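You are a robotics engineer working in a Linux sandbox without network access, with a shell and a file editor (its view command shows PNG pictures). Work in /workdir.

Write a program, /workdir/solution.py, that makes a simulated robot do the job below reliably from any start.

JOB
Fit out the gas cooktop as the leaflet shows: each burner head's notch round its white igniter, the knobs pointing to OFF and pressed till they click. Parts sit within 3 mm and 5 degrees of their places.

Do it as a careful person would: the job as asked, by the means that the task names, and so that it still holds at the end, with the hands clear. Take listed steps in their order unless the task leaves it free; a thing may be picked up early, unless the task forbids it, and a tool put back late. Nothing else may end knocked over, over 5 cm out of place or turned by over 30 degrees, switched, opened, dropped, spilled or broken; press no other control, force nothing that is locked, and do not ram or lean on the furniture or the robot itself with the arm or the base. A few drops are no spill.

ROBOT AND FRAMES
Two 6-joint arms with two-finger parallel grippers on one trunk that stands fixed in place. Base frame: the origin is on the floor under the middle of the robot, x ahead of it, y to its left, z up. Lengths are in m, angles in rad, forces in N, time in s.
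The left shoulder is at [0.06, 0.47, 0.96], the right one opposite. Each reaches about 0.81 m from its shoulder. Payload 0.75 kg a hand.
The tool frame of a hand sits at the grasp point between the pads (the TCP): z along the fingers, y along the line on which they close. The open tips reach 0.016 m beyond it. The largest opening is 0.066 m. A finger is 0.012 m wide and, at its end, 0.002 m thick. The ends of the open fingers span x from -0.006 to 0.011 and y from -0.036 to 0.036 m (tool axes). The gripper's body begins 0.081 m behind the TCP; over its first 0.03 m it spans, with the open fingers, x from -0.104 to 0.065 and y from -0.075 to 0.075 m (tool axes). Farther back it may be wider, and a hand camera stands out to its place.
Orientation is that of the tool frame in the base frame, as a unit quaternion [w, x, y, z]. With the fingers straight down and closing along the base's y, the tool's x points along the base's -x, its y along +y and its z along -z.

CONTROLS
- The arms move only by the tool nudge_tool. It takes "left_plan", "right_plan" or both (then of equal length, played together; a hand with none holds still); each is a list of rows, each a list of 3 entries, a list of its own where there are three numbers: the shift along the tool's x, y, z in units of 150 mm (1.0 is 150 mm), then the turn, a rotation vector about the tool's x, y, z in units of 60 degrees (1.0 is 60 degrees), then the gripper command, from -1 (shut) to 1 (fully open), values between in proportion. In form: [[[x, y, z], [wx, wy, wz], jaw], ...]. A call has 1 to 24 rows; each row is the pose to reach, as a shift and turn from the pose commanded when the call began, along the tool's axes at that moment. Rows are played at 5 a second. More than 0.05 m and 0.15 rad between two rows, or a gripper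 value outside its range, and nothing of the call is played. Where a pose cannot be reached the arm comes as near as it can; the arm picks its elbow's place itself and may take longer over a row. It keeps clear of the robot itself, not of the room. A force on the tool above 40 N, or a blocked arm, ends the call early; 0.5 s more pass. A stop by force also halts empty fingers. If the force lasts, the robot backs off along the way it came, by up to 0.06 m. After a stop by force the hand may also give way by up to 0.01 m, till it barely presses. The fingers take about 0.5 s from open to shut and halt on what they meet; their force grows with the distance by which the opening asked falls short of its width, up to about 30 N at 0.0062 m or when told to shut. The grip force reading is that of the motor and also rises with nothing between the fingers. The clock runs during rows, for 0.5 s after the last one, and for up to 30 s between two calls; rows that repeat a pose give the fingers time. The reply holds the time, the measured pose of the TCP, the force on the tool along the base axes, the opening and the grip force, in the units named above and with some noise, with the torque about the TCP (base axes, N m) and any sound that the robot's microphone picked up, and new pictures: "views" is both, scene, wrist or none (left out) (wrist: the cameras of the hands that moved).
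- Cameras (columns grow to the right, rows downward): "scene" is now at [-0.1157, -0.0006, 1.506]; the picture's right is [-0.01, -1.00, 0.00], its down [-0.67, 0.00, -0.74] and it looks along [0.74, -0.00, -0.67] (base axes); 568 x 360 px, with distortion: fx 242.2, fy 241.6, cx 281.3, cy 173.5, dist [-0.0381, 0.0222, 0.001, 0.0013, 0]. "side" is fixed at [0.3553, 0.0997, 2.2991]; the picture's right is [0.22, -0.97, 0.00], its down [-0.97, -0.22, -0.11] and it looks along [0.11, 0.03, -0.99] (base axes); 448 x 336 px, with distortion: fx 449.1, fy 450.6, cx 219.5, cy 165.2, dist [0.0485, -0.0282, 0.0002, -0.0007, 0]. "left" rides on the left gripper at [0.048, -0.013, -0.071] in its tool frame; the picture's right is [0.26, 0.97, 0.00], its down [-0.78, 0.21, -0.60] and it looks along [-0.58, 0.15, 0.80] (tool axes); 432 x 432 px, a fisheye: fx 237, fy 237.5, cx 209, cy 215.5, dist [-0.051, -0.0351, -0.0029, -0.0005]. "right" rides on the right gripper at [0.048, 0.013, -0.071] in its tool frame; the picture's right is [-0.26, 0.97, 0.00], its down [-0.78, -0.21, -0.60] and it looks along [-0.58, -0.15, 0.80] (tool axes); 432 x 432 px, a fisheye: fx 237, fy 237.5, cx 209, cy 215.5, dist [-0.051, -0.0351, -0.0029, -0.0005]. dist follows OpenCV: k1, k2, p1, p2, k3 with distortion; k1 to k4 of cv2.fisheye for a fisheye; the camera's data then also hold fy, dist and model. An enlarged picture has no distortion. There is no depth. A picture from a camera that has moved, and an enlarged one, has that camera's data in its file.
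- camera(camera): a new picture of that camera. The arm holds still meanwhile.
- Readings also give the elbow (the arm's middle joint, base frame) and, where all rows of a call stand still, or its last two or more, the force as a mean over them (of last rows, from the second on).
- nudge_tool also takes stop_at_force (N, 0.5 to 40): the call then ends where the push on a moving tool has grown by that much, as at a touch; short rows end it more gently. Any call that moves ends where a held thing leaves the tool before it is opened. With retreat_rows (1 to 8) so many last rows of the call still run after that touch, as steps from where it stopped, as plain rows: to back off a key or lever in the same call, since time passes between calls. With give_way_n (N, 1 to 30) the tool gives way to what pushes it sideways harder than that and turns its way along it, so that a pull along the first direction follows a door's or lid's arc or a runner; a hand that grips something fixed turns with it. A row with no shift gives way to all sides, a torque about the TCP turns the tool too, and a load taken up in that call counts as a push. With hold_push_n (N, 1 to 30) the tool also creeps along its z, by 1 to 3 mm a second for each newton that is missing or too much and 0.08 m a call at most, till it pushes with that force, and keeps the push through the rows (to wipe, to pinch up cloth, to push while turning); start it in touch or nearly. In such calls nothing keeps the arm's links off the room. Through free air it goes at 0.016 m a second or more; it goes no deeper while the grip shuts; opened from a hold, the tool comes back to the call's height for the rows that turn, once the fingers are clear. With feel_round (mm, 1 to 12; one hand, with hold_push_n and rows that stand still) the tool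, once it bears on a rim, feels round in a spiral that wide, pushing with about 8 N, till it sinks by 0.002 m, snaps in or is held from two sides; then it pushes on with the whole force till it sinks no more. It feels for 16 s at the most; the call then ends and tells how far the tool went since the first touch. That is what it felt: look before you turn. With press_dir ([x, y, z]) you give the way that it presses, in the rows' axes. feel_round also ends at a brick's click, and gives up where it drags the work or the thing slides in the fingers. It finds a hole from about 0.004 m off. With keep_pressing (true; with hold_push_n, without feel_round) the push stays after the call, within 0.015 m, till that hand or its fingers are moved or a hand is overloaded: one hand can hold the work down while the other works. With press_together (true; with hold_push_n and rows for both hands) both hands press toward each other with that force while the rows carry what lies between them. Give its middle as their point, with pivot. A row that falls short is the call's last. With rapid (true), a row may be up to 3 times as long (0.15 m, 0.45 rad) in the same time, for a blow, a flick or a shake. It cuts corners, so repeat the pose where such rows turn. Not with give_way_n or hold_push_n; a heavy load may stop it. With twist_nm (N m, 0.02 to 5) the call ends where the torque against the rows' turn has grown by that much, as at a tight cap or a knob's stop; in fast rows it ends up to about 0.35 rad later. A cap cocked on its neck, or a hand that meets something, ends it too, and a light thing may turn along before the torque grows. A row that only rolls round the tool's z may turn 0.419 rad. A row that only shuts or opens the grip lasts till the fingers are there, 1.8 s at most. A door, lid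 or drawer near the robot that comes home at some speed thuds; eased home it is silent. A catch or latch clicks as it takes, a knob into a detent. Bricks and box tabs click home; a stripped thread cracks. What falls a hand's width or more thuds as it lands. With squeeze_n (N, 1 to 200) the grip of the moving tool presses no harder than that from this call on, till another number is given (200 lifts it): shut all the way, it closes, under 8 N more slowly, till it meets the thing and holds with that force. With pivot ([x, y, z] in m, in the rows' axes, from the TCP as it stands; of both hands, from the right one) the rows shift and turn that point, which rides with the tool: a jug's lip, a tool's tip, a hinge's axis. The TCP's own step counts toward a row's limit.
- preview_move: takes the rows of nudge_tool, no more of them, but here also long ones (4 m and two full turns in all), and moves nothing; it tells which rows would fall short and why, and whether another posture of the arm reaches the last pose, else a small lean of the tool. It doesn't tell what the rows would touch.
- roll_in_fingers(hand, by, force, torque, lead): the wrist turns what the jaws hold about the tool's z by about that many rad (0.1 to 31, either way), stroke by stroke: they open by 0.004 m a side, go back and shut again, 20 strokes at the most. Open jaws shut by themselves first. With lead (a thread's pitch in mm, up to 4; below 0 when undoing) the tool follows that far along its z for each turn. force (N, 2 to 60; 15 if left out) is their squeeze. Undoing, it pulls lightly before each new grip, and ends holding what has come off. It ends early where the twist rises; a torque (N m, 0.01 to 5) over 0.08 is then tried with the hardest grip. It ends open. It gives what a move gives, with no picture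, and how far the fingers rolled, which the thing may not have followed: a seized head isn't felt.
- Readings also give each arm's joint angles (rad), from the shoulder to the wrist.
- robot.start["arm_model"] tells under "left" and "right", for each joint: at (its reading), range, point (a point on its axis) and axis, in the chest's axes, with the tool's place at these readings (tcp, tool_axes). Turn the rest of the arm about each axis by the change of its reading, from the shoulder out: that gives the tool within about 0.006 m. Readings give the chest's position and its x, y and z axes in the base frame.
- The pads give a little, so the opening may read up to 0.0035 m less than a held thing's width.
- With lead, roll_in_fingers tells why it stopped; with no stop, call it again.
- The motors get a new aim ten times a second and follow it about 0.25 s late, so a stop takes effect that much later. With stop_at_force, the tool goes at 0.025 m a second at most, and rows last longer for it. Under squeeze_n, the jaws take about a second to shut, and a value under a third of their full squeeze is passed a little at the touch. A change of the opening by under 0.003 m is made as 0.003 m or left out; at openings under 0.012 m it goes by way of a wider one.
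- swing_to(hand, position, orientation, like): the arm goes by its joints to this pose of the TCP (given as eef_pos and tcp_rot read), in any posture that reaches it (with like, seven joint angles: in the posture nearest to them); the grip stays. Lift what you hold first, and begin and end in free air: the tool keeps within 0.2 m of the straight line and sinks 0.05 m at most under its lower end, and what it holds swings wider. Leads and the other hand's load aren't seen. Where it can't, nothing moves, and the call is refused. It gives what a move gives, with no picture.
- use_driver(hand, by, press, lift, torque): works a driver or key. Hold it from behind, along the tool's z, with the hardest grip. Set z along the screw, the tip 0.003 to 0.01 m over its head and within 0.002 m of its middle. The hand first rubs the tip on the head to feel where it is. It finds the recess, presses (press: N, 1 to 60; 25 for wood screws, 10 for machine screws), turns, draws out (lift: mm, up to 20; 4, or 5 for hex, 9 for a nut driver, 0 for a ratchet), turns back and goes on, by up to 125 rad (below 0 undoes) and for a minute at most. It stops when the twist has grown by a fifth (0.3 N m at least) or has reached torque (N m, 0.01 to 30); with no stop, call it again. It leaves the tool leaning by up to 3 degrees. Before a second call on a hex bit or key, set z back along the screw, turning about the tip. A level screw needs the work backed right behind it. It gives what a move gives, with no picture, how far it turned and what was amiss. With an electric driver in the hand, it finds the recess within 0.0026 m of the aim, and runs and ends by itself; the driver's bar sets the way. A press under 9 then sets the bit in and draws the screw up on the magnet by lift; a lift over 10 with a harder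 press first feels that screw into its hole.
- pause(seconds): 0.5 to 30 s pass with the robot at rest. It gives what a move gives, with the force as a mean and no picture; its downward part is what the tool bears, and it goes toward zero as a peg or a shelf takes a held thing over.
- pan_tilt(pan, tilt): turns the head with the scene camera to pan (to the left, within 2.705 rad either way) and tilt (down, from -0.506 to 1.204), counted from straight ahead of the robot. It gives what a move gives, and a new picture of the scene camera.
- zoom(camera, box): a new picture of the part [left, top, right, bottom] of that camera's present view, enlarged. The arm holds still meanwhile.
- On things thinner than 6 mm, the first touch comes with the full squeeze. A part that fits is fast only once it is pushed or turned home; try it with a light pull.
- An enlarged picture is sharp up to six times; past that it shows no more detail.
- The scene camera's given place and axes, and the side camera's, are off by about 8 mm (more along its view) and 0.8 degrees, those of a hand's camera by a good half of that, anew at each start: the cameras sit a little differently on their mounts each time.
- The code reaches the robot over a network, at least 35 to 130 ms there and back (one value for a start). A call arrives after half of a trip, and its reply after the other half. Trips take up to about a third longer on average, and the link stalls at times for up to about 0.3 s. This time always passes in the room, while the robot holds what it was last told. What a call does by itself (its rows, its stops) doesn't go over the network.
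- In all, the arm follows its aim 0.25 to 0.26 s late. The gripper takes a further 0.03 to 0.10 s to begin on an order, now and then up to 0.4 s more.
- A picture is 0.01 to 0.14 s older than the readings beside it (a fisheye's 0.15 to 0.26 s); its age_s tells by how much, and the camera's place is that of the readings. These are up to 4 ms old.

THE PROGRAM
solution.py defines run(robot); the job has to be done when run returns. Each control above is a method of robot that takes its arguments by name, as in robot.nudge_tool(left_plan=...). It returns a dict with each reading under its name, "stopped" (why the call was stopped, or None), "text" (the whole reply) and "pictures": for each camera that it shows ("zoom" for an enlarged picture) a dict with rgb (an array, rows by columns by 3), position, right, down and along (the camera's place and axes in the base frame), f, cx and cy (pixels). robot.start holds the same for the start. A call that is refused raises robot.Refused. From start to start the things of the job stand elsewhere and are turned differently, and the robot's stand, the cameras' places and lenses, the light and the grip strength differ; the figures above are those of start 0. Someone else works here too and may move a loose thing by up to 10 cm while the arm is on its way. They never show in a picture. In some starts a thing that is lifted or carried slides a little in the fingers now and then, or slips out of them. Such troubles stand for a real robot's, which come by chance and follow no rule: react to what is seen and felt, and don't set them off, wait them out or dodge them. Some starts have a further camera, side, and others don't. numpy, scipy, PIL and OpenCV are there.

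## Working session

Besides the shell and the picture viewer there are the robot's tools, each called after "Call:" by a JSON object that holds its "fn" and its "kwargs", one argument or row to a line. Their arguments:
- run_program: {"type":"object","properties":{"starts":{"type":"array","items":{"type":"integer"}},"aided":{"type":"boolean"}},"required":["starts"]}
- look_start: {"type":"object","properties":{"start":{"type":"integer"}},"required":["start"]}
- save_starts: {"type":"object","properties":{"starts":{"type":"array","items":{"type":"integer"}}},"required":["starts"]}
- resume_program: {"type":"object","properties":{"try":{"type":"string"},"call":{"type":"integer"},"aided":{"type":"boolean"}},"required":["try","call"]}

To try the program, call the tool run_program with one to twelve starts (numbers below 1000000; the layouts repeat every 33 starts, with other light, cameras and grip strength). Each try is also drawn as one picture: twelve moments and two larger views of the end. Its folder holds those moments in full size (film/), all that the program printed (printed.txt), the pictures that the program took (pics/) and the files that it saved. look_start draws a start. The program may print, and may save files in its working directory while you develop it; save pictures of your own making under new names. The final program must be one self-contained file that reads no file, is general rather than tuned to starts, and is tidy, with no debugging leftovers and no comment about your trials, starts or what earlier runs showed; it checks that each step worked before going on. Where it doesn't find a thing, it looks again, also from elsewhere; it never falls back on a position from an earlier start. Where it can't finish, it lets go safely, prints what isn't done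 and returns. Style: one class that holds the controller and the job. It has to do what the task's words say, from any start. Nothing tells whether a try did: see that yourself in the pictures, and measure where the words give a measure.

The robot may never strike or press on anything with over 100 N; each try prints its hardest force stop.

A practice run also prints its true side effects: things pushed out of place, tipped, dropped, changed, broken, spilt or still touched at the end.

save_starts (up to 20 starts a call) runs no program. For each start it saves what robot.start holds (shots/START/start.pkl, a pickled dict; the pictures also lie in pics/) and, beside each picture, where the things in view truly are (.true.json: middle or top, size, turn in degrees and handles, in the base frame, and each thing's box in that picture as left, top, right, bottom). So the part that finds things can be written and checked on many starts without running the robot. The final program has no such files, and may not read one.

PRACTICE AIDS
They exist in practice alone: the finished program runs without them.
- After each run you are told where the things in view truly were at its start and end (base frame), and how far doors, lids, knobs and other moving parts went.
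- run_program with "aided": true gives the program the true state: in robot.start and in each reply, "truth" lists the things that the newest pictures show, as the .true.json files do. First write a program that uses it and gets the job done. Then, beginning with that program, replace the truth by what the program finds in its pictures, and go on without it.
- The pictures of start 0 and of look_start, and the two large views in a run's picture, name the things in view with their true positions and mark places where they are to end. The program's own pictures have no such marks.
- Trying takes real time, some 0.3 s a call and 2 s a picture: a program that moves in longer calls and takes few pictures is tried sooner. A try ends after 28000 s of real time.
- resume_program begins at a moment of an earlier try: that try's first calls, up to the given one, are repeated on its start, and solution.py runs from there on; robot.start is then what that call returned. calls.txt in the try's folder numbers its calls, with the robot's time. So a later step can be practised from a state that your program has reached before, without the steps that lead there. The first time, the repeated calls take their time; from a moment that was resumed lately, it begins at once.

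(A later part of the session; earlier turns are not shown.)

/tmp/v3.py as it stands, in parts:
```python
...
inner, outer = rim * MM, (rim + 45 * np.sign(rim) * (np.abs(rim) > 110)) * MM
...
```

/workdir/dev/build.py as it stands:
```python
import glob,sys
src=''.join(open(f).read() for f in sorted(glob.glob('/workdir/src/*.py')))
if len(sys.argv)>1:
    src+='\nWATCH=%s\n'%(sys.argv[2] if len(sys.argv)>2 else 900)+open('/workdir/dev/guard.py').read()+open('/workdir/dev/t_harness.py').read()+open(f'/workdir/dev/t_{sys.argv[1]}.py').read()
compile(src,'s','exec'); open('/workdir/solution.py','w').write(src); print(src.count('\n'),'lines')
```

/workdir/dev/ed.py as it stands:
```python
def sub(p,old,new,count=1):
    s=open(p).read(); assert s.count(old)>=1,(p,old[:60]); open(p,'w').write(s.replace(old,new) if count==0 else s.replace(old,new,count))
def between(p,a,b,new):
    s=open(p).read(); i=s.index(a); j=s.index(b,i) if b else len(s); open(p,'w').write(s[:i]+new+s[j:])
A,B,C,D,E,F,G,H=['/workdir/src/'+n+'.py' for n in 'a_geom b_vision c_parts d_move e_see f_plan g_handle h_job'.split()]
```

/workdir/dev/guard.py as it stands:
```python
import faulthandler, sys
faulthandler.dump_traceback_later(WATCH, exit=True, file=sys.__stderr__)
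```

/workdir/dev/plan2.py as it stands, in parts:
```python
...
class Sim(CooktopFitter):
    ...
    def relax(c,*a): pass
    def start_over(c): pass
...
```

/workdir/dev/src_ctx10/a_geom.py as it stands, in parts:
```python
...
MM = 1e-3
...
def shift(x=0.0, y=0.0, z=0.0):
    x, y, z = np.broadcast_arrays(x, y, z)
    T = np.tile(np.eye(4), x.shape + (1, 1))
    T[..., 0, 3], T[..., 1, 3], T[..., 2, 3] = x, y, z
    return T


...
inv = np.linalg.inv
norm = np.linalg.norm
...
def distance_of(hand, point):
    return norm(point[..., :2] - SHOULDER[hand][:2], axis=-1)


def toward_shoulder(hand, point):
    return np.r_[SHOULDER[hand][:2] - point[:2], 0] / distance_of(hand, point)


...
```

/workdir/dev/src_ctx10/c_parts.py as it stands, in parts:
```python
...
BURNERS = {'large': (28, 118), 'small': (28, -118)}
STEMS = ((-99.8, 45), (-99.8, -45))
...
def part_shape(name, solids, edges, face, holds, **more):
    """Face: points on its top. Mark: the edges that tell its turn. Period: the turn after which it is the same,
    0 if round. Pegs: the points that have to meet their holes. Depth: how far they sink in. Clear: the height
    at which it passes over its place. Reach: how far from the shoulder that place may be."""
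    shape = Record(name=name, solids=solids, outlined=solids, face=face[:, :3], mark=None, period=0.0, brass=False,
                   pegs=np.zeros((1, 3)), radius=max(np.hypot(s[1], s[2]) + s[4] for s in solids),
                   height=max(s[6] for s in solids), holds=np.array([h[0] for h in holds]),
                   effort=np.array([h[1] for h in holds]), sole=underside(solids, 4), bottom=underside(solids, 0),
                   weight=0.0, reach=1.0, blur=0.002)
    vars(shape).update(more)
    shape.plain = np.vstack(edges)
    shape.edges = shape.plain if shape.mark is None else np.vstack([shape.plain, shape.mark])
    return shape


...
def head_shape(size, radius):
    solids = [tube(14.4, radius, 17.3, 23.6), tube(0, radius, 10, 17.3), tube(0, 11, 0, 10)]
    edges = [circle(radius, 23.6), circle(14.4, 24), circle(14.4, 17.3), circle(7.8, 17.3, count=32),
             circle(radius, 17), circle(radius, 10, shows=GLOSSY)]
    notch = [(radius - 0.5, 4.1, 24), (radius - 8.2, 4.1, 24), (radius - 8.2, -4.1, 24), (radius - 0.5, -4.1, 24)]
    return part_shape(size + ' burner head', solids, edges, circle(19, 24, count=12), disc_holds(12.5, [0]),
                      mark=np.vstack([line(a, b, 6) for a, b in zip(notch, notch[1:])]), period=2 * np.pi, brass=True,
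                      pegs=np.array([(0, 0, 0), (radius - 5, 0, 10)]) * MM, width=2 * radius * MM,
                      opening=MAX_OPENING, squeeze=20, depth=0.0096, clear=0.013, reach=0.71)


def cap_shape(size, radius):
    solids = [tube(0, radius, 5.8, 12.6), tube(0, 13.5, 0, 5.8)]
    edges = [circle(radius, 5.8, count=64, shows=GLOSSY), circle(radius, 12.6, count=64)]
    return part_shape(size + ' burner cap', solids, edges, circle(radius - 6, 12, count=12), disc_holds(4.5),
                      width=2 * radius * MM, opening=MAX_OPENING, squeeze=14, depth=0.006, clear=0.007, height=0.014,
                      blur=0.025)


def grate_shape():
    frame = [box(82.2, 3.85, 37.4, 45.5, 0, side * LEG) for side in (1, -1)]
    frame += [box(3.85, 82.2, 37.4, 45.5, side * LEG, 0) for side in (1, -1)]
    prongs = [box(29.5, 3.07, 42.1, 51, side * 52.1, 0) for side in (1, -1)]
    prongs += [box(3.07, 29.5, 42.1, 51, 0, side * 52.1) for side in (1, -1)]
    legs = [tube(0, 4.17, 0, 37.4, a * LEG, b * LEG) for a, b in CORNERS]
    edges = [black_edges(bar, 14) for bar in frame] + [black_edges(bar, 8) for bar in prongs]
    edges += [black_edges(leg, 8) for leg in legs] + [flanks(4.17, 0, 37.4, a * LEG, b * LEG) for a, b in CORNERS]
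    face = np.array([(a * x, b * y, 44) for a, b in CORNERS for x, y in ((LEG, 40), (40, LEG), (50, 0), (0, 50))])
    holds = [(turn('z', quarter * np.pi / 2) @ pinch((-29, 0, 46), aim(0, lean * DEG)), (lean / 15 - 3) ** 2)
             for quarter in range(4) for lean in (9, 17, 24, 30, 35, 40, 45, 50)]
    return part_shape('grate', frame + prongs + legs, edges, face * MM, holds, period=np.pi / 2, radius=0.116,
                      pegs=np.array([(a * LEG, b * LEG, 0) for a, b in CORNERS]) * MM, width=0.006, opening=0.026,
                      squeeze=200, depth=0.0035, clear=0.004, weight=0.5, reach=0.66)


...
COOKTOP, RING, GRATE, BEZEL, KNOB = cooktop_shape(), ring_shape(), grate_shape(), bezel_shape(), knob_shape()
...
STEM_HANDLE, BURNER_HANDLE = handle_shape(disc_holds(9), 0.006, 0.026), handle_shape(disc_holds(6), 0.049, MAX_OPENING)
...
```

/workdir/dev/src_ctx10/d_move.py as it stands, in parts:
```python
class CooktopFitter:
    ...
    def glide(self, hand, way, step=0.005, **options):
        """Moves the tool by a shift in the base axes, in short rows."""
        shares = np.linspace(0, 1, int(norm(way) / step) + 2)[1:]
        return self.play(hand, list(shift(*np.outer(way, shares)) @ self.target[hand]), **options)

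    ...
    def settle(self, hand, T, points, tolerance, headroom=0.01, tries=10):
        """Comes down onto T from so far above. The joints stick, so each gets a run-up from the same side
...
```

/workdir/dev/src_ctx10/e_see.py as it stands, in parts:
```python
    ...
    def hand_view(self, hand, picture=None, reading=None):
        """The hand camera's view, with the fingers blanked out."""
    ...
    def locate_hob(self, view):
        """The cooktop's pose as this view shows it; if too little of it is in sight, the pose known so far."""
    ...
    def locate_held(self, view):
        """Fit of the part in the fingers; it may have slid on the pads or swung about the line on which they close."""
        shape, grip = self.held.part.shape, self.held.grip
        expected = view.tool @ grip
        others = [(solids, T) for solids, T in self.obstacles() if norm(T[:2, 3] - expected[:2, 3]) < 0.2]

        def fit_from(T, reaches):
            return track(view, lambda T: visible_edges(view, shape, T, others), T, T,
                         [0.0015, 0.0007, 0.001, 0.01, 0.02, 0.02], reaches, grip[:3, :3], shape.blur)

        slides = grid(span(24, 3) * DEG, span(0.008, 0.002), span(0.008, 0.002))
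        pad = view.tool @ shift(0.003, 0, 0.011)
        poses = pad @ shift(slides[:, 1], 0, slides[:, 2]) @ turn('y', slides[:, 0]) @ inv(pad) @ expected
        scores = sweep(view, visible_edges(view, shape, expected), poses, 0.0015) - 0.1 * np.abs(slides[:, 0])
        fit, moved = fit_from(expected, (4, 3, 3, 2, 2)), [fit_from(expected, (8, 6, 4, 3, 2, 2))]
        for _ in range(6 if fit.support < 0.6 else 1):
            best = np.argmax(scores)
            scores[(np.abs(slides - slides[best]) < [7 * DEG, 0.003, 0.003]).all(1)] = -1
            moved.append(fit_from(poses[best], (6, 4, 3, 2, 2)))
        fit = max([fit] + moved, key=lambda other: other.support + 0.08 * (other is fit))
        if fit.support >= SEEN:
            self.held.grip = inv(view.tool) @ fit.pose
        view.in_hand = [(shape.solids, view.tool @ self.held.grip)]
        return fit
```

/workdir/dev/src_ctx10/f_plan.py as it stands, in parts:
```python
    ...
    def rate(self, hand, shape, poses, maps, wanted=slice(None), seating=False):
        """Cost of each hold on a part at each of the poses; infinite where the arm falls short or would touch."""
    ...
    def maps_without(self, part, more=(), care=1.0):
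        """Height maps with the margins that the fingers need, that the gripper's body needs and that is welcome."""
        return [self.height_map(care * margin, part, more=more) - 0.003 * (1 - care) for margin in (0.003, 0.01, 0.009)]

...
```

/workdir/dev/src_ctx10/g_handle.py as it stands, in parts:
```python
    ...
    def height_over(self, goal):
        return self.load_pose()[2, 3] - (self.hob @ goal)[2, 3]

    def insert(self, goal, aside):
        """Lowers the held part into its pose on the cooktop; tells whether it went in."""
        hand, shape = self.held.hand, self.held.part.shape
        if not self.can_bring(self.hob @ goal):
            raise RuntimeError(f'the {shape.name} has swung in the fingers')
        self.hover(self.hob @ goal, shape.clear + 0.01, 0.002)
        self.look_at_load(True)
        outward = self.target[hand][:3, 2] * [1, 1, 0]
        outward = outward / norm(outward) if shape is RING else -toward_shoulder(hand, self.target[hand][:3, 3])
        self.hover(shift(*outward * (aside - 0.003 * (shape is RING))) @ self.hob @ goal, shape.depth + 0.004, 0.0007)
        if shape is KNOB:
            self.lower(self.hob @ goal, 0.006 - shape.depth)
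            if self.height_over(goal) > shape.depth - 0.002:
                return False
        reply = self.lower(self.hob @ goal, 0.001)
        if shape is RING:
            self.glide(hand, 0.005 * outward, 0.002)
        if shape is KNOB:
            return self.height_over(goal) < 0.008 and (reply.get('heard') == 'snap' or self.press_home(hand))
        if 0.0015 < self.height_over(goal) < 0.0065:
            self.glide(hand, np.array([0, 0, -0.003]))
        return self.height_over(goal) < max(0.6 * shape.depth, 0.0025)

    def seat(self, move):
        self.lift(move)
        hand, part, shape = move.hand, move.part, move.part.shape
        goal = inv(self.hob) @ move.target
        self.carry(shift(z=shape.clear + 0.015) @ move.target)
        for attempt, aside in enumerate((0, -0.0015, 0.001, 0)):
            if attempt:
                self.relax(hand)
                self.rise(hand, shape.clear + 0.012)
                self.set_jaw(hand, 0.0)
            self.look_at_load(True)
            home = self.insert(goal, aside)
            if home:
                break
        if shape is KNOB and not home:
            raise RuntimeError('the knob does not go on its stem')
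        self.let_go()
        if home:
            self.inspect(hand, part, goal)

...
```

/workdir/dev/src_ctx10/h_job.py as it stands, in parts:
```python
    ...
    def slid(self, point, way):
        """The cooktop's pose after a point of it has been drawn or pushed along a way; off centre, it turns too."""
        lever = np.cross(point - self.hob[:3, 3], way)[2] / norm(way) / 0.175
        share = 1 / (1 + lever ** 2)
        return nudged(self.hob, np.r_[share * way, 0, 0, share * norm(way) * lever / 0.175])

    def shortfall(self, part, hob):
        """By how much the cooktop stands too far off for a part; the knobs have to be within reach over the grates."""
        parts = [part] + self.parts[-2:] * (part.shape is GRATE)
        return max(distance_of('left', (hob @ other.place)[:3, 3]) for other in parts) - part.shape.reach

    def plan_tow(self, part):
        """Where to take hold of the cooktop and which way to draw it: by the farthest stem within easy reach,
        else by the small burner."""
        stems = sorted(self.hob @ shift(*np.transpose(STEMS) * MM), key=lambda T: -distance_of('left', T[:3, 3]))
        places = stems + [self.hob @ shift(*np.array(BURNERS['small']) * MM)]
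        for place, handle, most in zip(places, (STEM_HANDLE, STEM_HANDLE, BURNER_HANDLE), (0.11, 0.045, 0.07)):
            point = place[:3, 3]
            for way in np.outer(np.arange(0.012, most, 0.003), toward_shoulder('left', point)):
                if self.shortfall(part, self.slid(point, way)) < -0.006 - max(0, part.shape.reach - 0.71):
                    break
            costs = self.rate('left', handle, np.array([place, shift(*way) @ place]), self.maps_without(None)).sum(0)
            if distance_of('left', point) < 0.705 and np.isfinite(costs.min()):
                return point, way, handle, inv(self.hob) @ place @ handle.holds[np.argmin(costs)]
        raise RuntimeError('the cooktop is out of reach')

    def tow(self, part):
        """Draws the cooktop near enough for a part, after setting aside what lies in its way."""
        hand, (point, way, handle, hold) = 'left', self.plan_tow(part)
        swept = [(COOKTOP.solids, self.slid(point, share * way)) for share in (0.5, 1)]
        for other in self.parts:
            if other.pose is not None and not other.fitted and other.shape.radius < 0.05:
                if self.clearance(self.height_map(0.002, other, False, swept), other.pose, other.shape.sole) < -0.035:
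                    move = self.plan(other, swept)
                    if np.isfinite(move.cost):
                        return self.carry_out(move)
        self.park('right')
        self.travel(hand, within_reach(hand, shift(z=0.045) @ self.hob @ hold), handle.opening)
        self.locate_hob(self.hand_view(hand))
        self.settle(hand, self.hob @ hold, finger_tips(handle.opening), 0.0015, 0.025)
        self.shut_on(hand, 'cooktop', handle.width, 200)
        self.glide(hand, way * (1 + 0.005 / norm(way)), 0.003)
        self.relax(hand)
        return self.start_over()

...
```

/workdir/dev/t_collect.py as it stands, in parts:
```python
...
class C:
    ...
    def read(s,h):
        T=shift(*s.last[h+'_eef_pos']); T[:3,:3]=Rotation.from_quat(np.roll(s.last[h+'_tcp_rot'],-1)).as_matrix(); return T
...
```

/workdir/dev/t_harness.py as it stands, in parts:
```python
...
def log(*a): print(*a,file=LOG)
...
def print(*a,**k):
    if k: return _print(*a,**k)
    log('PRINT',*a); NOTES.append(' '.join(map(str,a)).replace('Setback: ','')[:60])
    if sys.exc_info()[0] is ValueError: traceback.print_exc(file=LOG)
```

```bash
cd /workdir; cat src/b_vision.py
```

```text
# ---------------------------------------------------------------- shapes
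# A solid is an upright tube or box. An edge sample is a point, a tangent and the way it shows: always, or only
# where it is the outline, of something black or of something glossy.

CREASE, BLACK, GLOSSY = 0, 1, 2


def tube(inner, outer, low, high, x=0.0, y=0.0):
    return np.r_[0, np.array([x, y, inner, outer, low, high]) * MM]


def box(half_x, half_y, low, high, x=0.0, y=0.0):
    return np.r_[1, np.array([x, y, half_x, half_y, low, high]) * MM]


def circle(radius, z, x=0.0, y=0.0, count=48, skip=0.0, shows=CREASE):
    a = skip + (np.arange(count) + 0.5) * (2 * np.pi - 2 * skip) / count
    points = np.c_[x + radius * np.cos(a), y + radius * np.sin(a), np.full(count, z)] * MM
    return np.c_[points, -np.sin(a), np.cos(a), np.zeros(count), np.full(count, shows)]


def line(start, end, count, shows=CREASE):
    start, end = np.array(start) * MM, np.array(end) * MM
    points = start + (end - start) * (np.arange(count)[:, None] + 0.5) / count
    return np.c_[points, np.tile(np.r_[(end - start) / norm(end - start), shows], (count, 1))]


def black_edges(solid, count):
    """Rims of a black tube, or the long edges of a black box."""
    x, y, a, b, low, high = solid[1:] / MM
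    if not solid[0]:
        return np.vstack([circle(r, z, x, y, count, shows=BLACK) for r in (a, b) if r for z in (low, high)])
    along, across = (np.array([a, 0, 0]), np.array([0, b, 0]))[::1 if a > b else -1]
    middles = [np.array([x, y, z]) + side * across for side in (-1, 1) for z in (low, high)]
    return np.vstack([line(m - along, m + along, count, BLACK) for m in middles])


def flanks(radius, low, high, x=0.0, y=0.0, count=24, shows=BLACK):
    """Upright lines all round a cylinder, of which a view keeps those on its outline."""
    feet = circle(radius, low, x, y, count)[:, :3] / MM
    return np.vstack([line(foot, foot + [0, 0, high - low], 4, shows) for foot in feet])


def first_hit(solids, origin, rays):
    """Multiple of each ray at which it first meets one of the solids."""
    rays = np.where(np.abs(rays) < 1e-9, 1e-9, rays)
    square = rays[:, 0] ** 2 + rays[:, 1] ** 2

    def slab(axis, low, high):
        a, b = (low - origin[axis]) / rays[:, axis], (high - origin[axis]) / rays[:, axis]
        return np.minimum(a, b), np.maximum(a, b)

    def cylinder(x, y, radius):
        middle = ((x - origin[0]) * rays[:, 0] + (y - origin[1]) * rays[:, 1]) / square
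        half = middle ** 2 - ((origin[0] - x) ** 2 + (origin[1] - y) ** 2 - radius ** 2) / square
        root = np.sqrt(np.maximum(half, 0))
        return np.where(half > 0, middle - root, np.inf), np.where(half > 0, middle + root, -np.inf)

    nearest = np.full(len(rays), np.inf)
    for is_box, x, y, a, b, low, high in solids:
        enter, leave = slab(2, low, high)
        for lo, hi in [slab(0, x - a, x + a), slab(1, y - b, y + b)] if is_box else [cylinder(x, y, b)]:
            enter, leave = np.maximum(enter, lo), np.minimum(leave, hi)
        if a and not is_box:
            lo, hi = cylinder(x, y, a)
            enter = np.where((enter > lo) & (enter < hi), hi, enter)
        nearest = np.where((enter < leave) & (enter > 0), np.minimum(nearest, enter), nearest)
    return nearest


# ---------------------------------------------------------------- pictures

SEEN = 0.42  # share of a part's edges that has to be found for it to count as there


def camera_pose(picture):
    u, _, v = np.linalg.svd(np.array([picture['right'], picture['down'], picture['along']]).T)
    T = shift(*picture['position'])
    T[:3, :3] = u @ v
    return T


def make_view(picture, pose):
    rgb = np.asarray(picture['rgb'], np.float32)
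    view = Record(pose=pose, focal=np.array([picture['f'], picture.get('fy', picture['f'])]),
                  centre=np.array([picture['cx'], picture['cy']]),
                  fisheye=list(picture['dist']) if picture.get('model') == 'fisheye' else None,
                  image=cv2.GaussianBlur(rgb, (0, 0), 0.6), valid=np.zeros(rgb.shape[:2], np.uint8))
    view.log = np.log(cv2.GaussianBlur(rgb, (0, 0), 0.9) + 25)
    view.blue = view.log[..., 2] - view.log[..., :2].mean(2)
    view.brass, view.grey = view.blue < -0.5, view.blue > -0.28
    view.valid[4:-4, 4:-4] = 1
    if view.fisheye:
        rows, columns = np.indices(view.valid.shape)
        view.valid[np.hypot(columns - view.centre[0], rows - view.centre[1]) > 0.92 * view.focal[0]] = 0
    return view


def project(view, points):
    X = (points - view.pose[:3, 3]) @ view.pose[:3, :3]
    if not view.fisheye:
        return X[..., :2] / np.maximum(X[..., 2:], 1e-3) * view.focal + view.centre
    radius = np.maximum(norm(X[..., :2], axis=-1, keepdims=True), 1e-9)
    angle = np.arctan2(radius, X[..., 2:])
    bent = angle * np.polyval(np.r_[view.fisheye[::-1], 1], np.minimum(angle, 1.2) ** 2)
    return X[..., :2] / radius * bent * view.focal + view.centre


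def sample(image, pixels):
    """Nearest pixels of an image; places outside it take its border."""
    columns = np.clip(pixels[..., 0] + 0.5, 0, image.shape[1] - 1).astype(np.int32)
    rows = np.clip(pixels[..., 1] + 0.5, 0, image.shape[0] - 1).astype(np.int32)
    return image[rows, columns]


def image_normals(view, points, tangents):
    pixels = project(view, points)
    along = project(view, points + 1e-4 * tangents) - pixels
    return pixels, along[:, ::-1] * [-1, 1] / np.maximum(norm(along, axis=1, keepdims=True), 1e-9)


def visible_edges(view, shape, T, others=(), edges=None):
    """Edge samples of a shape at pose T that the view can show, each with the sign of the brightness step
    along its normal (0 if unknown). Others are pairs of solids and pose that may stand in the way."""
    edges = shape.edges if edges is None else edges
    points, tangents = apply(T, edges[:, :3]), edges[:, 3:6] @ T[:3, :3].T
    pixels, normals = image_normals(view, points, tangents)
    keep = sample(view.valid, pixels) > 0
    edges, points, tangents, pixels, normals = (a[keep] for a in (edges, points, tangents, pixels, normals))
    eye = view.pose[:3, 3]
    side = np.cross(points - eye, tangents)
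    side /= np.maximum(norm(side, axis=1, keepdims=True), 1e-12)
    gain = ((project(view, points + 1e-4 * side) - pixels) * normals).sum(1, keepdims=True) / 1e-4
    side /= np.where(np.abs(gain) < 1e-6, 1e-6, gain)

    def hits(solids, pose, offsets):
        rays = np.vstack([points - eye + k * side for k in offsets]) @ pose[:3, :3]
        return first_hit(solids, (eye - pose[:3, 3]) @ pose[:3, :3], rays).reshape(len(offsets), -1)

    keep = hits(shape.solids, T, (-0.2, 0.2)).max(0) > 0.995
    for solids, pose in others:
        keep &= hits(solids, pose, (-2.0, 2.0)).min(0) > 0.985
    far_back, back, front, far_front = hits(shape.outlined, T, (-1.5, -0.1, 0.1, 1.5)) < 3
    keep &= (edges[:, 6] == CREASE) | ((back != front) & (back == far_back) & (front == far_front))
    return np.c_[edges[:, :6], np.where(edges[:, 6] == BLACK, np.where(back, 1, -1), 0)][keep]


def find_steps(view, pixels, normals, signs, reach):
    """Offset along each normal to the brightness or colour step nearby, and the trust in it."""
    offsets = np.arange(-reach - 1.5, reach + 1.51, 0.5)
    grid = (pixels[:, None] + normals[:, None] * offsets[:, None]).astype(np.float32)
    values = cv2.remap(view.image, grid[..., 0], grid[..., 1], cv2.INTER_CUBIC, borderMode=cv2.BORDER_REPLICATE)
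    slope = (values[:, 4:] - values[:, :-4]) / 2
    size = np.where(signs[:, None] * slope.sum(2) < 0, 0, norm(slope, axis=2) / np.sqrt(3))
    before, here, after = size[:, :-2], size[:, 1:-1], size[:, 2:]
    offsets = offsets[3:-3]
    peaks = np.where((here >= before) & (here > after), here, 0)
    best = np.arange(len(pixels)), np.argmax(np.sqrt(peaks) * np.exp(-0.6 * (offsets / reach) ** 2), axis=1)
    bulge = np.minimum(before[best] - 2 * here[best] + after[best], -1e-6)
    fine = 0.5 * np.clip(0.5 * (before[best] - after[best]) / bulge, -1, 1)
    return offsets[best[1]] + fine, np.clip(peaks[best] / 4 - 1, 0, 1)


def track(view, choose_edges, start, prior, spread, reaches=(6, 4, 3, 2, 2), axes=np.eye(3), blur=1e-5):
    """Pose at which a shape's edges lie on the picture's. Spread is the prior's uncertainty, along and about the
    axes (rows, in the shape's frame); blur is the share by which rounded rims may seem wider or narrower.
    Support is the share of edge samples found within a pixel."""
    T, swell, fit = start, 0.0, Record(pose=start, support=0.0, count=0, weight=np.zeros((6, 6)))
    stiffness = np.diag(1 / np.square([*spread, blur]))
    stiffness[:6, :6] = np.kron(np.eye(2), axes).T @ stiffness[:6, :6] @ np.kron(np.eye(2), axes)
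    steps = np.array([twist(1e-5 * e) for e in np.eye(6)] + [np.diag([1 + 1e-5, 1 + 1e-5, 1, 1])])
    for index, reach in enumerate(reaches):
        if index % 2 == 0:
            edges = choose_edges(T)
        if len(edges) < 8:
            return fit
        points = edges[:, :3] * [1 + swell, 1 + swell, 1]
        pixels, normals = image_normals(view, apply(T, points), edges[:, 3:6] @ T[:3, :3].T)
        offsets, trust = find_steps(view, pixels, normals, edges[:, 6], reach)
        J = ((project(view, apply(T @ steps, points)) - pixels) * normals).sum(2).T / 1e-5
        drift, change = np.r_[untwist(inv(prior) @ T), swell], np.zeros(7)
        for scale in np.array([0.6, 0.4, 0.25, 0.25]) * reach:
            w = trust / (1 + ((offsets - J @ change) / scale) ** 2) ** 2
            w *= 4 / max(1.0, w.sum() / 40)
            weight = J.T @ (J * w[:, None])
            change = np.linalg.solve(weight + stiffness, J.T @ (w * offsets) - stiffness @ drift)
        T, swell = T @ twist(change[:6]), swell + change[6]
        found = (np.abs(offsets - J @ change) < 1.0) * trust
        fit = Record(pose=T, support=found.mean(), count=found.sum(), weight=weight[:6, :6])
    return fit


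def sweep(view, edges, poses, half_width, enough=0.7):
    """Mean contrast across the edges, for each of many poses of their shape."""
    edges = edges[np.abs(edges[:, 5]) < 0.5]
    if len(edges) < 4:
        return np.zeros(len(poses))
    edges = edges[np.linspace(0, len(edges) - 1, min(len(edges), 90)).astype(int)]
    across = np.c_[edges[:, 4], -edges[:, 3], np.zeros(len(edges))] * half_width
    scores = []
    for chunk in np.array_split(poses, len(poses) // 2000 + 1):
        a, b = (project(view, apply(chunk, edges[:, :3] + k * across)) for k in (-1, 1))
        step = sample(view.log, b) - sample(view.log, a)
        contrast = np.where(edges[:, 6] == 0, norm(step, axis=2), step.sum(2) * edges[:, 6] / np.sqrt(3))
        scores.append((np.clip(contrast / enough, -1, 1) * sample(view.valid, a)).mean(1))
    return np.concatenate(scores)


def colour_share(view, shape, poses):
    """Share of a shape's face that does not show in a wrong colour, for each pose."""
    pixels = project(view, apply(poses, shape.face))
    return (sample(view.brass if shape.brass else view.grey, pixels) | (sample(view.valid, pixels) == 0)).mean(-1)


def best_turn(view, shape, T):
    """T turned so that the shape's mark lies on the picture's."""
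    if shape.mark is None:
        return T
    poses = T @ turn('z', np.arange(0, 360, 3) * DEG)
    mark = np.c_[shape.mark[:, :6], np.zeros(len(shape.mark))]
    return poses[np.argmax(sweep(view, mark, poses, 0.0015, 2.0))]
```

```bash
cd /workdir; cat > /tmp/e1.py <<'EOF'
exec(open('/workdir/dev/ed.py').read())
between(H,"    def shortfall(","    def tow(",'''    def shortfall(self, part, hob):
        """By how much the cooktop stands too far off for a part. A stem has to be within reach before the heads
        cover the burners, and both have to be before the grates go on."""
        own, *stems = [distance_of('left', (hob @ other.place)[:3, 3]) for other in [part] + self.parts[-2:]]
        return max([own] + [min(stems) + 0.01] * part.shape.brass + stems * (part.shape is GRATE)) - part.shape.reach

    def plan_tow(self, part):
        """Where to take hold of the cooktop and which way to draw it: by the farthest stem within easy reach,
        else by the small burner while that is bare, else by the nearer stem at full stretch."""
        far, near = sorted(self.hob @ shift(*np.transpose(STEMS) * MM), key=lambda T: -distance_of('left', T[:3, 3]))
        burner = self.hob @ shift(*np.array(BURNERS['small']) * MM)
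        for place, handle, most, reach in ((far, STEM_HANDLE, 0.11, 0.705), (near, STEM_HANDLE, 0.045, 0.705),
                                           (burner, BURNER_HANDLE, 0.07, 0.705 * (not self.parts[3].fitted)),
                                           (near, STEM_HANDLE, 0.045, 0.74)):
            point = place[:3, 3]
            for way in np.outer(np.arange(0.012, most, 0.003), toward_shoulder('left', point)):
                if self.shortfall(part, self.slid(point, way)) < -0.006 - max(0, part.shape.reach - 0.71):
                    break
            costs = self.rate('left', handle, np.array([place, shift(*way) @ place]), self.maps_without(None)).sum(0)
            if distance_of('left', point) < reach and np.isfinite(costs.min()):
                return point, way, handle, inv(self.hob) @ place @ handle.holds[np.argmin(costs)]
        raise RuntimeError('the cooktop is out of reach')

''')
sub(G,'''        if 0.0015 < self.height_over(goal) < 0.0065:
            self.glide(hand, np.array([0, 0, -0.003]))
        return self.height_over(goal) < max(0.6 * shape.depth, 0.0025)
''','''        if shape.slack < self.height_over(goal) < 0.0065:
            self.glide(hand, np.array([0, 0, -0.003]))
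        return self.height_over(goal) < shape.slack
''')
EOF
timeout 20 python3 /tmp/e1.py; grep -h "INSERT" runs/04[01]_*/log.txt | awk '{print $3,$4,$5,$6,$7,$8,$9,$10,$11,$12}' | sort | head -150 | cut -c1-70 | column -c 220 | head -70
```

```text
bash: column: command not found
```

```bash
cd /workdir; cat > /tmp/w1.py <<'EOF'
import glob,re,collections,numpy as np
d=collections.defaultdict(list)
for f in glob.glob('/workdir/runs/04[01]_*/log.txt')+glob.glob('/workdir/runs/039_*/log.txt'):
    for l in open(f):
        m=re.match(r'\d+ INSERT (.*?) (True|False) \[(.*?) \|',l)
        if m: d[m.group(1).split()[-1],m.group(2)].append(float(m.group(3).split()[2]))
for k in sorted(d): print(k,len(d[k]),np.sort(d[k]).round(1).tolist() if len(d[k])<14 else np.percentile(d[k],[0,10,50,90,100]).round(1))
EOF
timeout 20 python3 /tmp/w1.py
```

```text
('bezel', 'True') 17 [0.2 0.3 0.5 1.4 2.6]
('cap', 'False') 1 [4.2]
('cap', 'True') 21 [-1.9 -0.3  1.2  2.4  3.1]
('grate', 'False') 1 [3.3]
('grate', 'True') 16 [-1.1 -0.7  0.2  1.   1.3]
('head', 'False') 7 [7.3, 7.4, 7.7, 8.0, 8.0, 8.5, 8.9]
('head', 'True') 27 [-2.2 -0.3  0.2  1.6  2.7]
('knob', 'False') 14 [11.7 11.9 12.4 12.9 13. ]
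('knob', 'True') 16 [-3.1 -1.6 -0.2  0.3  0.6]
('ring', 'True') 24 [-0.8 -0.7  0.2  1.1  1.5]
```

```bash
cd /workdir; cat > /tmp/e2.py <<'EOF'
exec(open('/workdir/dev/ed.py').read())
sub(C,'''Depth: how far they sink in. Clear: the height
    at which it passes over its place. Reach: how far from the shoulder that place may be."""''','''Depth: how far they sink in. Slack: how high
    it may seem to stand when it is in. Clear: the height at which it passes over its place. Reach: how far from
    the shoulder that place may be."""''')
sub(C,"weight=0.0, reach=1.0, blur=0.002)","weight=0.0, slack=0.003, reach=1.0, blur=0.002)")
sub(C,"squeeze=20, depth=0.0096, clear=0.013, reach=0.71)","squeeze=20, depth=0.0096, slack=0.0058, clear=0.013, reach=0.71)")
sub(C,'''squeeze=14, depth=0.006, clear=0.007, height=0.014,
                      blur=0.025)''','''squeeze=14, depth=0.006, slack=0.0048,
                      clear=0.007, height=0.014, blur=0.025)''')
sub(C,"squeeze=200, depth=0.0035, clear=0.004,","squeeze=200, depth=0.0035, slack=0.0025, clear=0.004,")
sub(G,"enumerate((0, -0.0015, 0.001, 0))","enumerate((0, -0.0015, 0.001, 0, -0.001, 0.002))")
sub(H,'''        self.glide(hand, way * (1 + 0.005 / norm(way)), 0.003)
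        self.relax(hand)
        return self.start_over()''','''        self.glide(hand, way * (1 + 0.005 / norm(way)), 0.003)
        self.relax(hand)
        return self.start_over()''')
sub(E,"other.support + 0.08 * (other is fit))","other.support + 0.1 * (other is fit))")
EOF
timeout 20 python3 /tmp/e2.py; python3 dev/build.py b 6000; timeout 400 python3 dev/plan2.py 4 16 0 7
```

```text
1827 lines
4  rL27/2 rR27/3 hL0/2 hR0/7> hL17/3 cL9/1 cL17/3 TOW48(L35) gL35/3 gR45/28P(460 -20) gL40/3 bL17/3 bL30/8 kL18/7> kL17/2 kL24/4 PUSH30 room 0.06 -> [-28.  11.   5.] 3s
16  rL27/2 rR27/2 cL0/13> TOW42(L45) hL9/2 TOW27(L35) hR40/7 cL9/2 cL35/6 bL0/8> kL18/13> kL0/8> TOW42(L24) TOW39(L30) gL30/6D gL40/3 gR17/28D gR45/26P(460 0) gL40/3 bL9/2 bR0/13> bL35/9 kL9/2 kL24/4 PUSH130 room 0.06 -> [-36.  59.  -3.] PUSH30 room 0.24 -> [-21.  48.   2.] PUSH20 room 0.13 -> [-10.  46.  -1.] 8s
0  rL27/2 rR27/3 hL9/4 hL30/6 cL9/2 cL30/5 gL24/4 TOW36(L9) gR45/28P(460 0) gL45/4 bL0/1 bR9/6^> bL9/2 kL9/2 kL0/1 2s
7  rL27/2 rR27/6^> rL27/2 hL9/3 hL30/6 cL9/2 cL30/5 gL17/5D gL35/3 TOW24(L9) gR17/29D gR45/27P(480 0) gL45/5 bL9/2 bR17/6> bL9/1 kL0/1 kL30/5 3s
```

```bash
cd /workdir; cat > /tmp/e3.py <<'EOF'
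exec(open('/workdir/dev/ed.py').read())
sub(H,'''        self.locate_hob(self.hand_view(hand))
        self.settle(hand, self.hob @ hold''','''        self.locate_hob(self.hand_view(hand))
        self.reviewed = False
        self.settle(hand, self.hob @ hold''')
EOF
timeout 20 python3 /tmp/e3.py; python3 dev/build.py b 6000
```

```text
1828 lines
```

Call:
{"fn": "run_program", "kwargs": {
  "starts": [82,37,43,50,35,39],
  "aided": true
}}

```text
start 82: the program ran to its end; ended at 1035 s after 620 calls; force stops 0; side effects: none; picture: runs/042_start82/film.png
truly, at the start (base frame, m): gas cooktop middle [0.632, 0.104, 0.777], turned 96.0 degrees; drip ring middle [0.516, 0.622, 0.747], turned -52.0 degrees; large burner head middle [0.398, -0.106, 0.752], turned 0.0 degrees; large burner cap middle [0.416, 0.231, 0.747], turned -82.0 degrees; burner grate middle [0.785, 0.497, 0.765], turned 120.0 degrees; knob bezel middle [0.412, 0.356, 0.744], turned 148.0 degrees; drip ring middle [0.47, -0.331, 0.747], turned -95.0 degrees; small burner head middle [0.598, 0.455, 0.752], turned -157.0 degrees; small burner cap middle [0.424, 0.012, 0.747], turned -88.0 degrees; burner grate middle [0.726, -0.304, 0.765], turned -137.0 degrees; knob bezel middle [0.398, -0.205, 0.744], turned -90.0 degrees; control knob middle [0.401, 0.139, 0.752], turned 149.0 degrees; control knob middle [0.425, 0.076, 0.752], turned 20.0 degrees
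truly, at the end (base frame, m): gas cooktop middle [0.624, 0.129, 0.777], turned 90.0 degrees; drip ring middle [0.595, 0.246, 0.793], turned -72.0 degrees; large burner head middle [0.595, 0.011, 0.804], turned 90.0 degrees; large burner cap middle [0.594, 0.012, 0.817], turned 143.0 degrees; burner grate middle [0.595, 0.247, 0.811], turned -90.0 degrees; knob bezel middle [0.723, 0.173, 0.79], turned 57.0 degrees; drip ring middle [0.596, 0.011, 0.793], turned -3.0 degrees; small burner head middle [0.596, 0.247, 0.804], turned 90.0 degrees; small burner cap middle [0.595, 0.246, 0.817], turned -102.0 degrees; burner grate middle [0.594, 0.011, 0.811], turned 180.0 degrees; knob bezel middle [0.723, 0.084, 0.79], turned -46.0 degrees; control knob middle [0.723, 0.083, 0.807], turned 90.0 degrees; control knob middle [0.724, 0.173, 0.807], turned 89.0 degrees
['the fingers missed the cooktop', 'the knob is out of reach', 'the knob is out of reach', 'the knob is out of reach', 'the knob is out of reach', 'Not fitted: knob']

start 37: the program ran to its end; ended at 964 s after 658 calls; force stops 0; side effects: none; picture: runs/042_start37/film.png
truly, at the start (base frame, m): gas cooktop middle [0.583, 0.192, 0.777], turned 91.0 degrees; drip ring middle [0.448, 0.655, 0.747], turned -23.0 degrees; large burner head middle [0.362, -0.035, 0.752], turned -76.0 degrees; large burner cap middle [0.375, 0.272, 0.747], turned -90.0 degrees; burner grate middle [0.67, 0.582, 0.765], turned 79.0 degrees; knob bezel middle [0.329, 0.518, 0.744], turned -84.0 degrees; drip ring middle [0.44, -0.309, 0.747], turned 35.0 degrees; small burner head middle [0.356, 0.364, 0.752], turned 140.0 degrees; small burner cap middle [0.375, 0.048, 0.747], turned -90.0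 degrees; burner grate middle [0.684, -0.255, 0.765], turned -112.0 degrees; knob bezel middle [0.417, -0.117, 0.744], turned 110.0 degrees; control knob middle [0.377, 0.179, 0.752], turned -4.0 degrees; control knob middle [0.346, 0.117, 0.752], turned 99.0 degrees
truly, at the end (base frame, m): gas cooktop middle [0.547, 0.209, 0.777], turned 93.0 degrees; drip ring middle [0.516, 0.326, 0.793], turned -88.0 degrees; large burner head middle [0.525, 0.09, 0.804], turned 93.0 degrees; large burner cap middle [0.526, 0.09, 0.817], turned 152.0 degrees; burner grate middle [0.514, 0.325, 0.811], turned 3.0 degrees; knob bezel middle [0.645, 0.259, 0.79], turned 9.0 degrees; drip ring middle [0.526, 0.091, 0.793], turned 137.0 degrees; small burner head middle [0.514, 0.325, 0.804], turned 94.0 degrees; small burner cap middle [0.514, 0.325, 0.817], turned -42.0 degrees; burner grate middle [0.524, 0.091, 0.811], turned 92.0 degrees; knob bezel middle [0.649, 0.169, 0.79], turned 173.0 degrees; control knob middle [0.645, 0.259, 0.807], turned 95.0 degrees; control knob middle [0.649, 0.169, 0.807], turned 95.0 degrees
['the knob does not show in the fingers', 'the knob does not go on its stem', 'The cooktop is fitted out.']

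start 43: the program ran to its end; ended at 691 s after 429 calls; force stops 0; side effects: none; picture: runs/042_start43/film.png
truly, at the start (base frame, m): gas cooktop middle [0.568, 0.165, 0.777], turned -91.0 degrees; drip ring middle [0.457, 0.662, 0.747], turned 13.0 degrees; large burner head middle [0.356, -0.037, 0.752], turned -4.0 degrees; large burner cap middle [0.375, 0.321, 0.747], turned -109.0 degrees; burner grate middle [0.673, 0.638, 0.765], turned 178.0 degrees; knob bezel middle [0.371, 0.425, 0.744], turned -68.0 degrees; drip ring middle [0.479, -0.249, 0.747], turned 139.0 degrees; small burner head middle [0.594, 0.459, 0.752], turned 58.0 degrees; small burner cap middle [0.328, 0.046, 0.747], turned 5.0 degrees; burner grate middle [0.727, -0.265, 0.765], turned -169.0 degrees; knob bezel middle [0.537, -0.108, 0.744], turned -89.0 degrees; control knob middle [0.36, 0.222, 0.752], turned 138.0 degrees; control knob middle [0.392, 0.101, 0.752], turned 9.0 degrees
truly, at the end (base frame, m): gas cooktop middle [0.551, 0.175, 0.777], turned -95.0 degrees; drip ring middle [0.59, 0.288, 0.793], turned -65.0 degrees; large burner head middle [0.589, 0.29, 0.804], turned -94.0 degrees; large burner cap middle [0.588, 0.29, 0.817], turned 20.0 degrees; burner grate middle [0.588, 0.289, 0.811], turned 85.0 degrees; knob bezel middle [0.455, 0.228, 0.79], turned -90.0 degrees; drip ring middle [0.57, 0.055, 0.793], turned 75.0 degrees; small burner head middle [0.57, 0.055, 0.804], turned -95.0 degrees; small burner cap middle [0.571, 0.055, 0.817], turned -44.0 degrees; burner grate middle [0.569, 0.056, 0.811], turned -5.0 degrees; knob bezel middle [0.447, 0.138, 0.79], turned -18.0 degrees; control knob middle [0.448, 0.138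, 0.807], turned -95.0 degrees; control knob middle [0.455, 0.228, 0.807], turned -94.0 degrees
['The cooktop is fitted out.']

start 50: the program ran to its end; ended at 816 s after 508 calls; force stops 0; side effects: none; picture: runs/042_start50/film.png
truly, at the start (base frame, m): gas cooktop middle [0.623, 0.102, 0.777], turned -90.0 degrees; drip ring middle [0.476, 0.635, 0.747], turned 97.0 degrees; large burner head middle [0.423, -0.083, 0.752], turned -135.0 degrees; large burner cap middle [0.429, 0.175, 0.747], turned -74.0 degrees; burner grate middle [0.79, 0.444, 0.765], turned 178.0 degrees; knob bezel middle [0.457, 0.41, 0.744], turned -86.0 degrees; drip ring middle [0.467, -0.34, 0.747], turned -70.0 degrees; small burner head middle [0.561, 0.52, 0.752], turned 171.0 degrees; small burner cap middle [0.397, 0.096, 0.747], turned -85.0 degrees; burner grate middle [0.722, -0.235, 0.765], turned -174.0 degrees; knob bezel middle [0.459, -0.188, 0.744], turned -59.0 degrees; control knob middle [0.576, 0.391, 0.752], turned -52.0 degrees; control knob middle [0.44, 0.329, 0.752], turned -52.0 degrees
truly, at the end (base frame, m): gas cooktop middle [0.61, 0.115, 0.777], turned -92.0 degrees; drip ring middle [0.642, 0.231, 0.793], turned -4.0 degrees; large burner head middle [0.641, 0.231, 0.804], turned -93.0 degrees; large burner cap middle [0.641, 0.231, 0.817], turned -135.0 degrees; burner grate middle [0.64, 0.231, 0.811], turned 178.0 degrees; knob bezel middle [0.512, 0.163, 0.79], turned 136.0 degrees; drip ring middle [0.633, -0.004, 0.793], turned 41.0 degrees; small burner head middle [0.634, -0.004, 0.804], turned -93.0 degrees; small burner cap middle [0.633, -0.003, 0.817], turned -148.0 degrees; burner grate middle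 [0.633, -0.003, 0.811], turned -2.0 degrees; knob bezel middle [0.509, 0.074, 0.79], turned -71.0 degrees; control knob middle [0.511, 0.163, 0.807], turned -92.0 degrees; control knob middle [0.508, 0.073, 0.807], turned -91.0 degrees
['the knob is not where it was', 'The cooktop is fitted out.']

start 35: the program ran to its end; ended at 649 s after 414 calls; force stops 0; side effects: none; picture: runs/042_start35/film.png
truly, at the start (base frame, m): gas cooktop middle [0.536, 0.203, 0.777], turned -88.0 degrees; drip ring middle [0.391, 0.666, 0.747], turned -55.0 degrees; large burner head middle [0.335, 0.089, 0.752], turned -7.0 degrees; large burner cap middle [0.341, 0.319, 0.747], turned -87.0 degrees; burner grate middle [0.68, 0.662, 0.765], turned -132.0 degrees; knob bezel middle [0.488, 0.512, 0.744], turned -149.0 degrees; drip ring middle [0.354, -0.276, 0.747], turned 122.0 degrees; small burner head middle [0.329, 0.425, 0.752], turned 91.0 degrees; small burner cap middle [0.286, -0.146, 0.747], turned -82.0 degrees; burner grate middle [0.574, -0.254, 0.765], turned 129.0 degrees; knob bezel middle [0.303, -0.04, 0.744], turned -103.0 degrees; control knob middle [0.302, 0.24, 0.752], turned 172.0 degrees; control knob middle [0.308, 0.172, 0.752], turned 20.0 degrees
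truly, at the end (base frame, m): gas cooktop middle [0.536, 0.203, 0.777], turned -88.0 degrees; drip ring middle [0.56, 0.321, 0.793], turned -70.0 degrees; large burner head middle [0.56, 0.322, 0.804], turned -88.0 degrees; large burner cap middle [0.559, 0.322, 0.817], turned -69.0 degrees; burner grate middle [0.56, 0.322, 0.811], turned 92.0 degrees; knob bezel middle [0.435, 0.244, 0.79], turned -176.0 degrees; drip ring middle [0.571, 0.087, 0.793], turned 34.0 degrees; small burner head middle [0.569, 0.086, 0.804], turned -88.0 degrees; small burner cap middle [0.568, 0.087, 0.817], turned -50.0 degrees; burner grate middle [0.569, 0.085, 0.811], turned 2.0 degrees; knob bezel middle [0.439, 0.154, 0.79], turned 20.0 degrees; control knob middle [0.435, 0.244, 0.807], turned -89.0 degrees; control knob middle [0.438, 0.154, 0.807], turned -87.0 degrees
['the bezel has swung in the fingers', 'The cooktop is fitted out.']

start 39: the program ran to its end; ended at 574 s after 364 calls; force stops 0; side effects: none; picture: runs/042_start39/film.png
truly, at the start (base frame, m): gas cooktop middle [0.545, 0.265, 0.777], turned -89.0 degrees; drip ring middle [0.342, 0.744, 0.747], turned -122.0 degrees; large burner head middle [0.304, 0.057, 0.752], turned -104.0 degrees; large burner cap middle [0.32, 0.355, 0.747], turned -70.0 degrees; burner grate middle [0.569, 0.646, 0.765], turned 153.0 degrees; knob bezel middle [0.36, 0.582, 0.744], turned -79.0 degrees; drip ring middle [0.381, -0.189, 0.747], turned -10.0 degrees; small burner head middle [0.346, 0.454, 0.752], turned 130.0 degrees; small burner cap middle [0.313, 0.158, 0.747], turned -110.0 degrees; burner grate middle [0.609, -0.125, 0.765], turned -70.0 degrees; knob bezel middle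 [0.299, -0.032, 0.744], turned -84.0 degrees; control knob middle [0.332, 0.255, 0.752], turned 73.0 degrees; control knob middle [0.439, -0.011, 0.752], turned 173.0 degrees
truly, at the end (base frame, m): gas cooktop middle [0.545, 0.265, 0.777], turned -89.0 degrees; drip ring middle [0.572, 0.383, 0.793], turned -150.0 degrees; large burner head middle [0.57, 0.383, 0.804], turned -89.0 degrees; large burner cap middle [0.57, 0.383, 0.817], turned -54.0 degrees; burner grate middle [0.57, 0.383, 0.811], turned 91.0 degrees; knob bezel middle [0.444, 0.309, 0.79], turned -122.0 degrees; drip ring middle [0.576, 0.147, 0.793], turned -27.0 degrees; small burner head middle [0.574, 0.147, 0.804], turned -90.0 degrees; small burner cap middle [0.573, 0.147, 0.817], turned 11.0 degrees; burner grate middle [0.575, 0.146, 0.811], turned 91.0 degrees; knob bezel middle [0.445, 0.219, 0.79], turned -9.0 degrees; control knob middle [0.444, 0.308, 0.807], turned -90.0 degrees; control knob middle [0.445, 0.218, 0.807], turned -90.0 degrees
['The cooktop is fitted out.']
```

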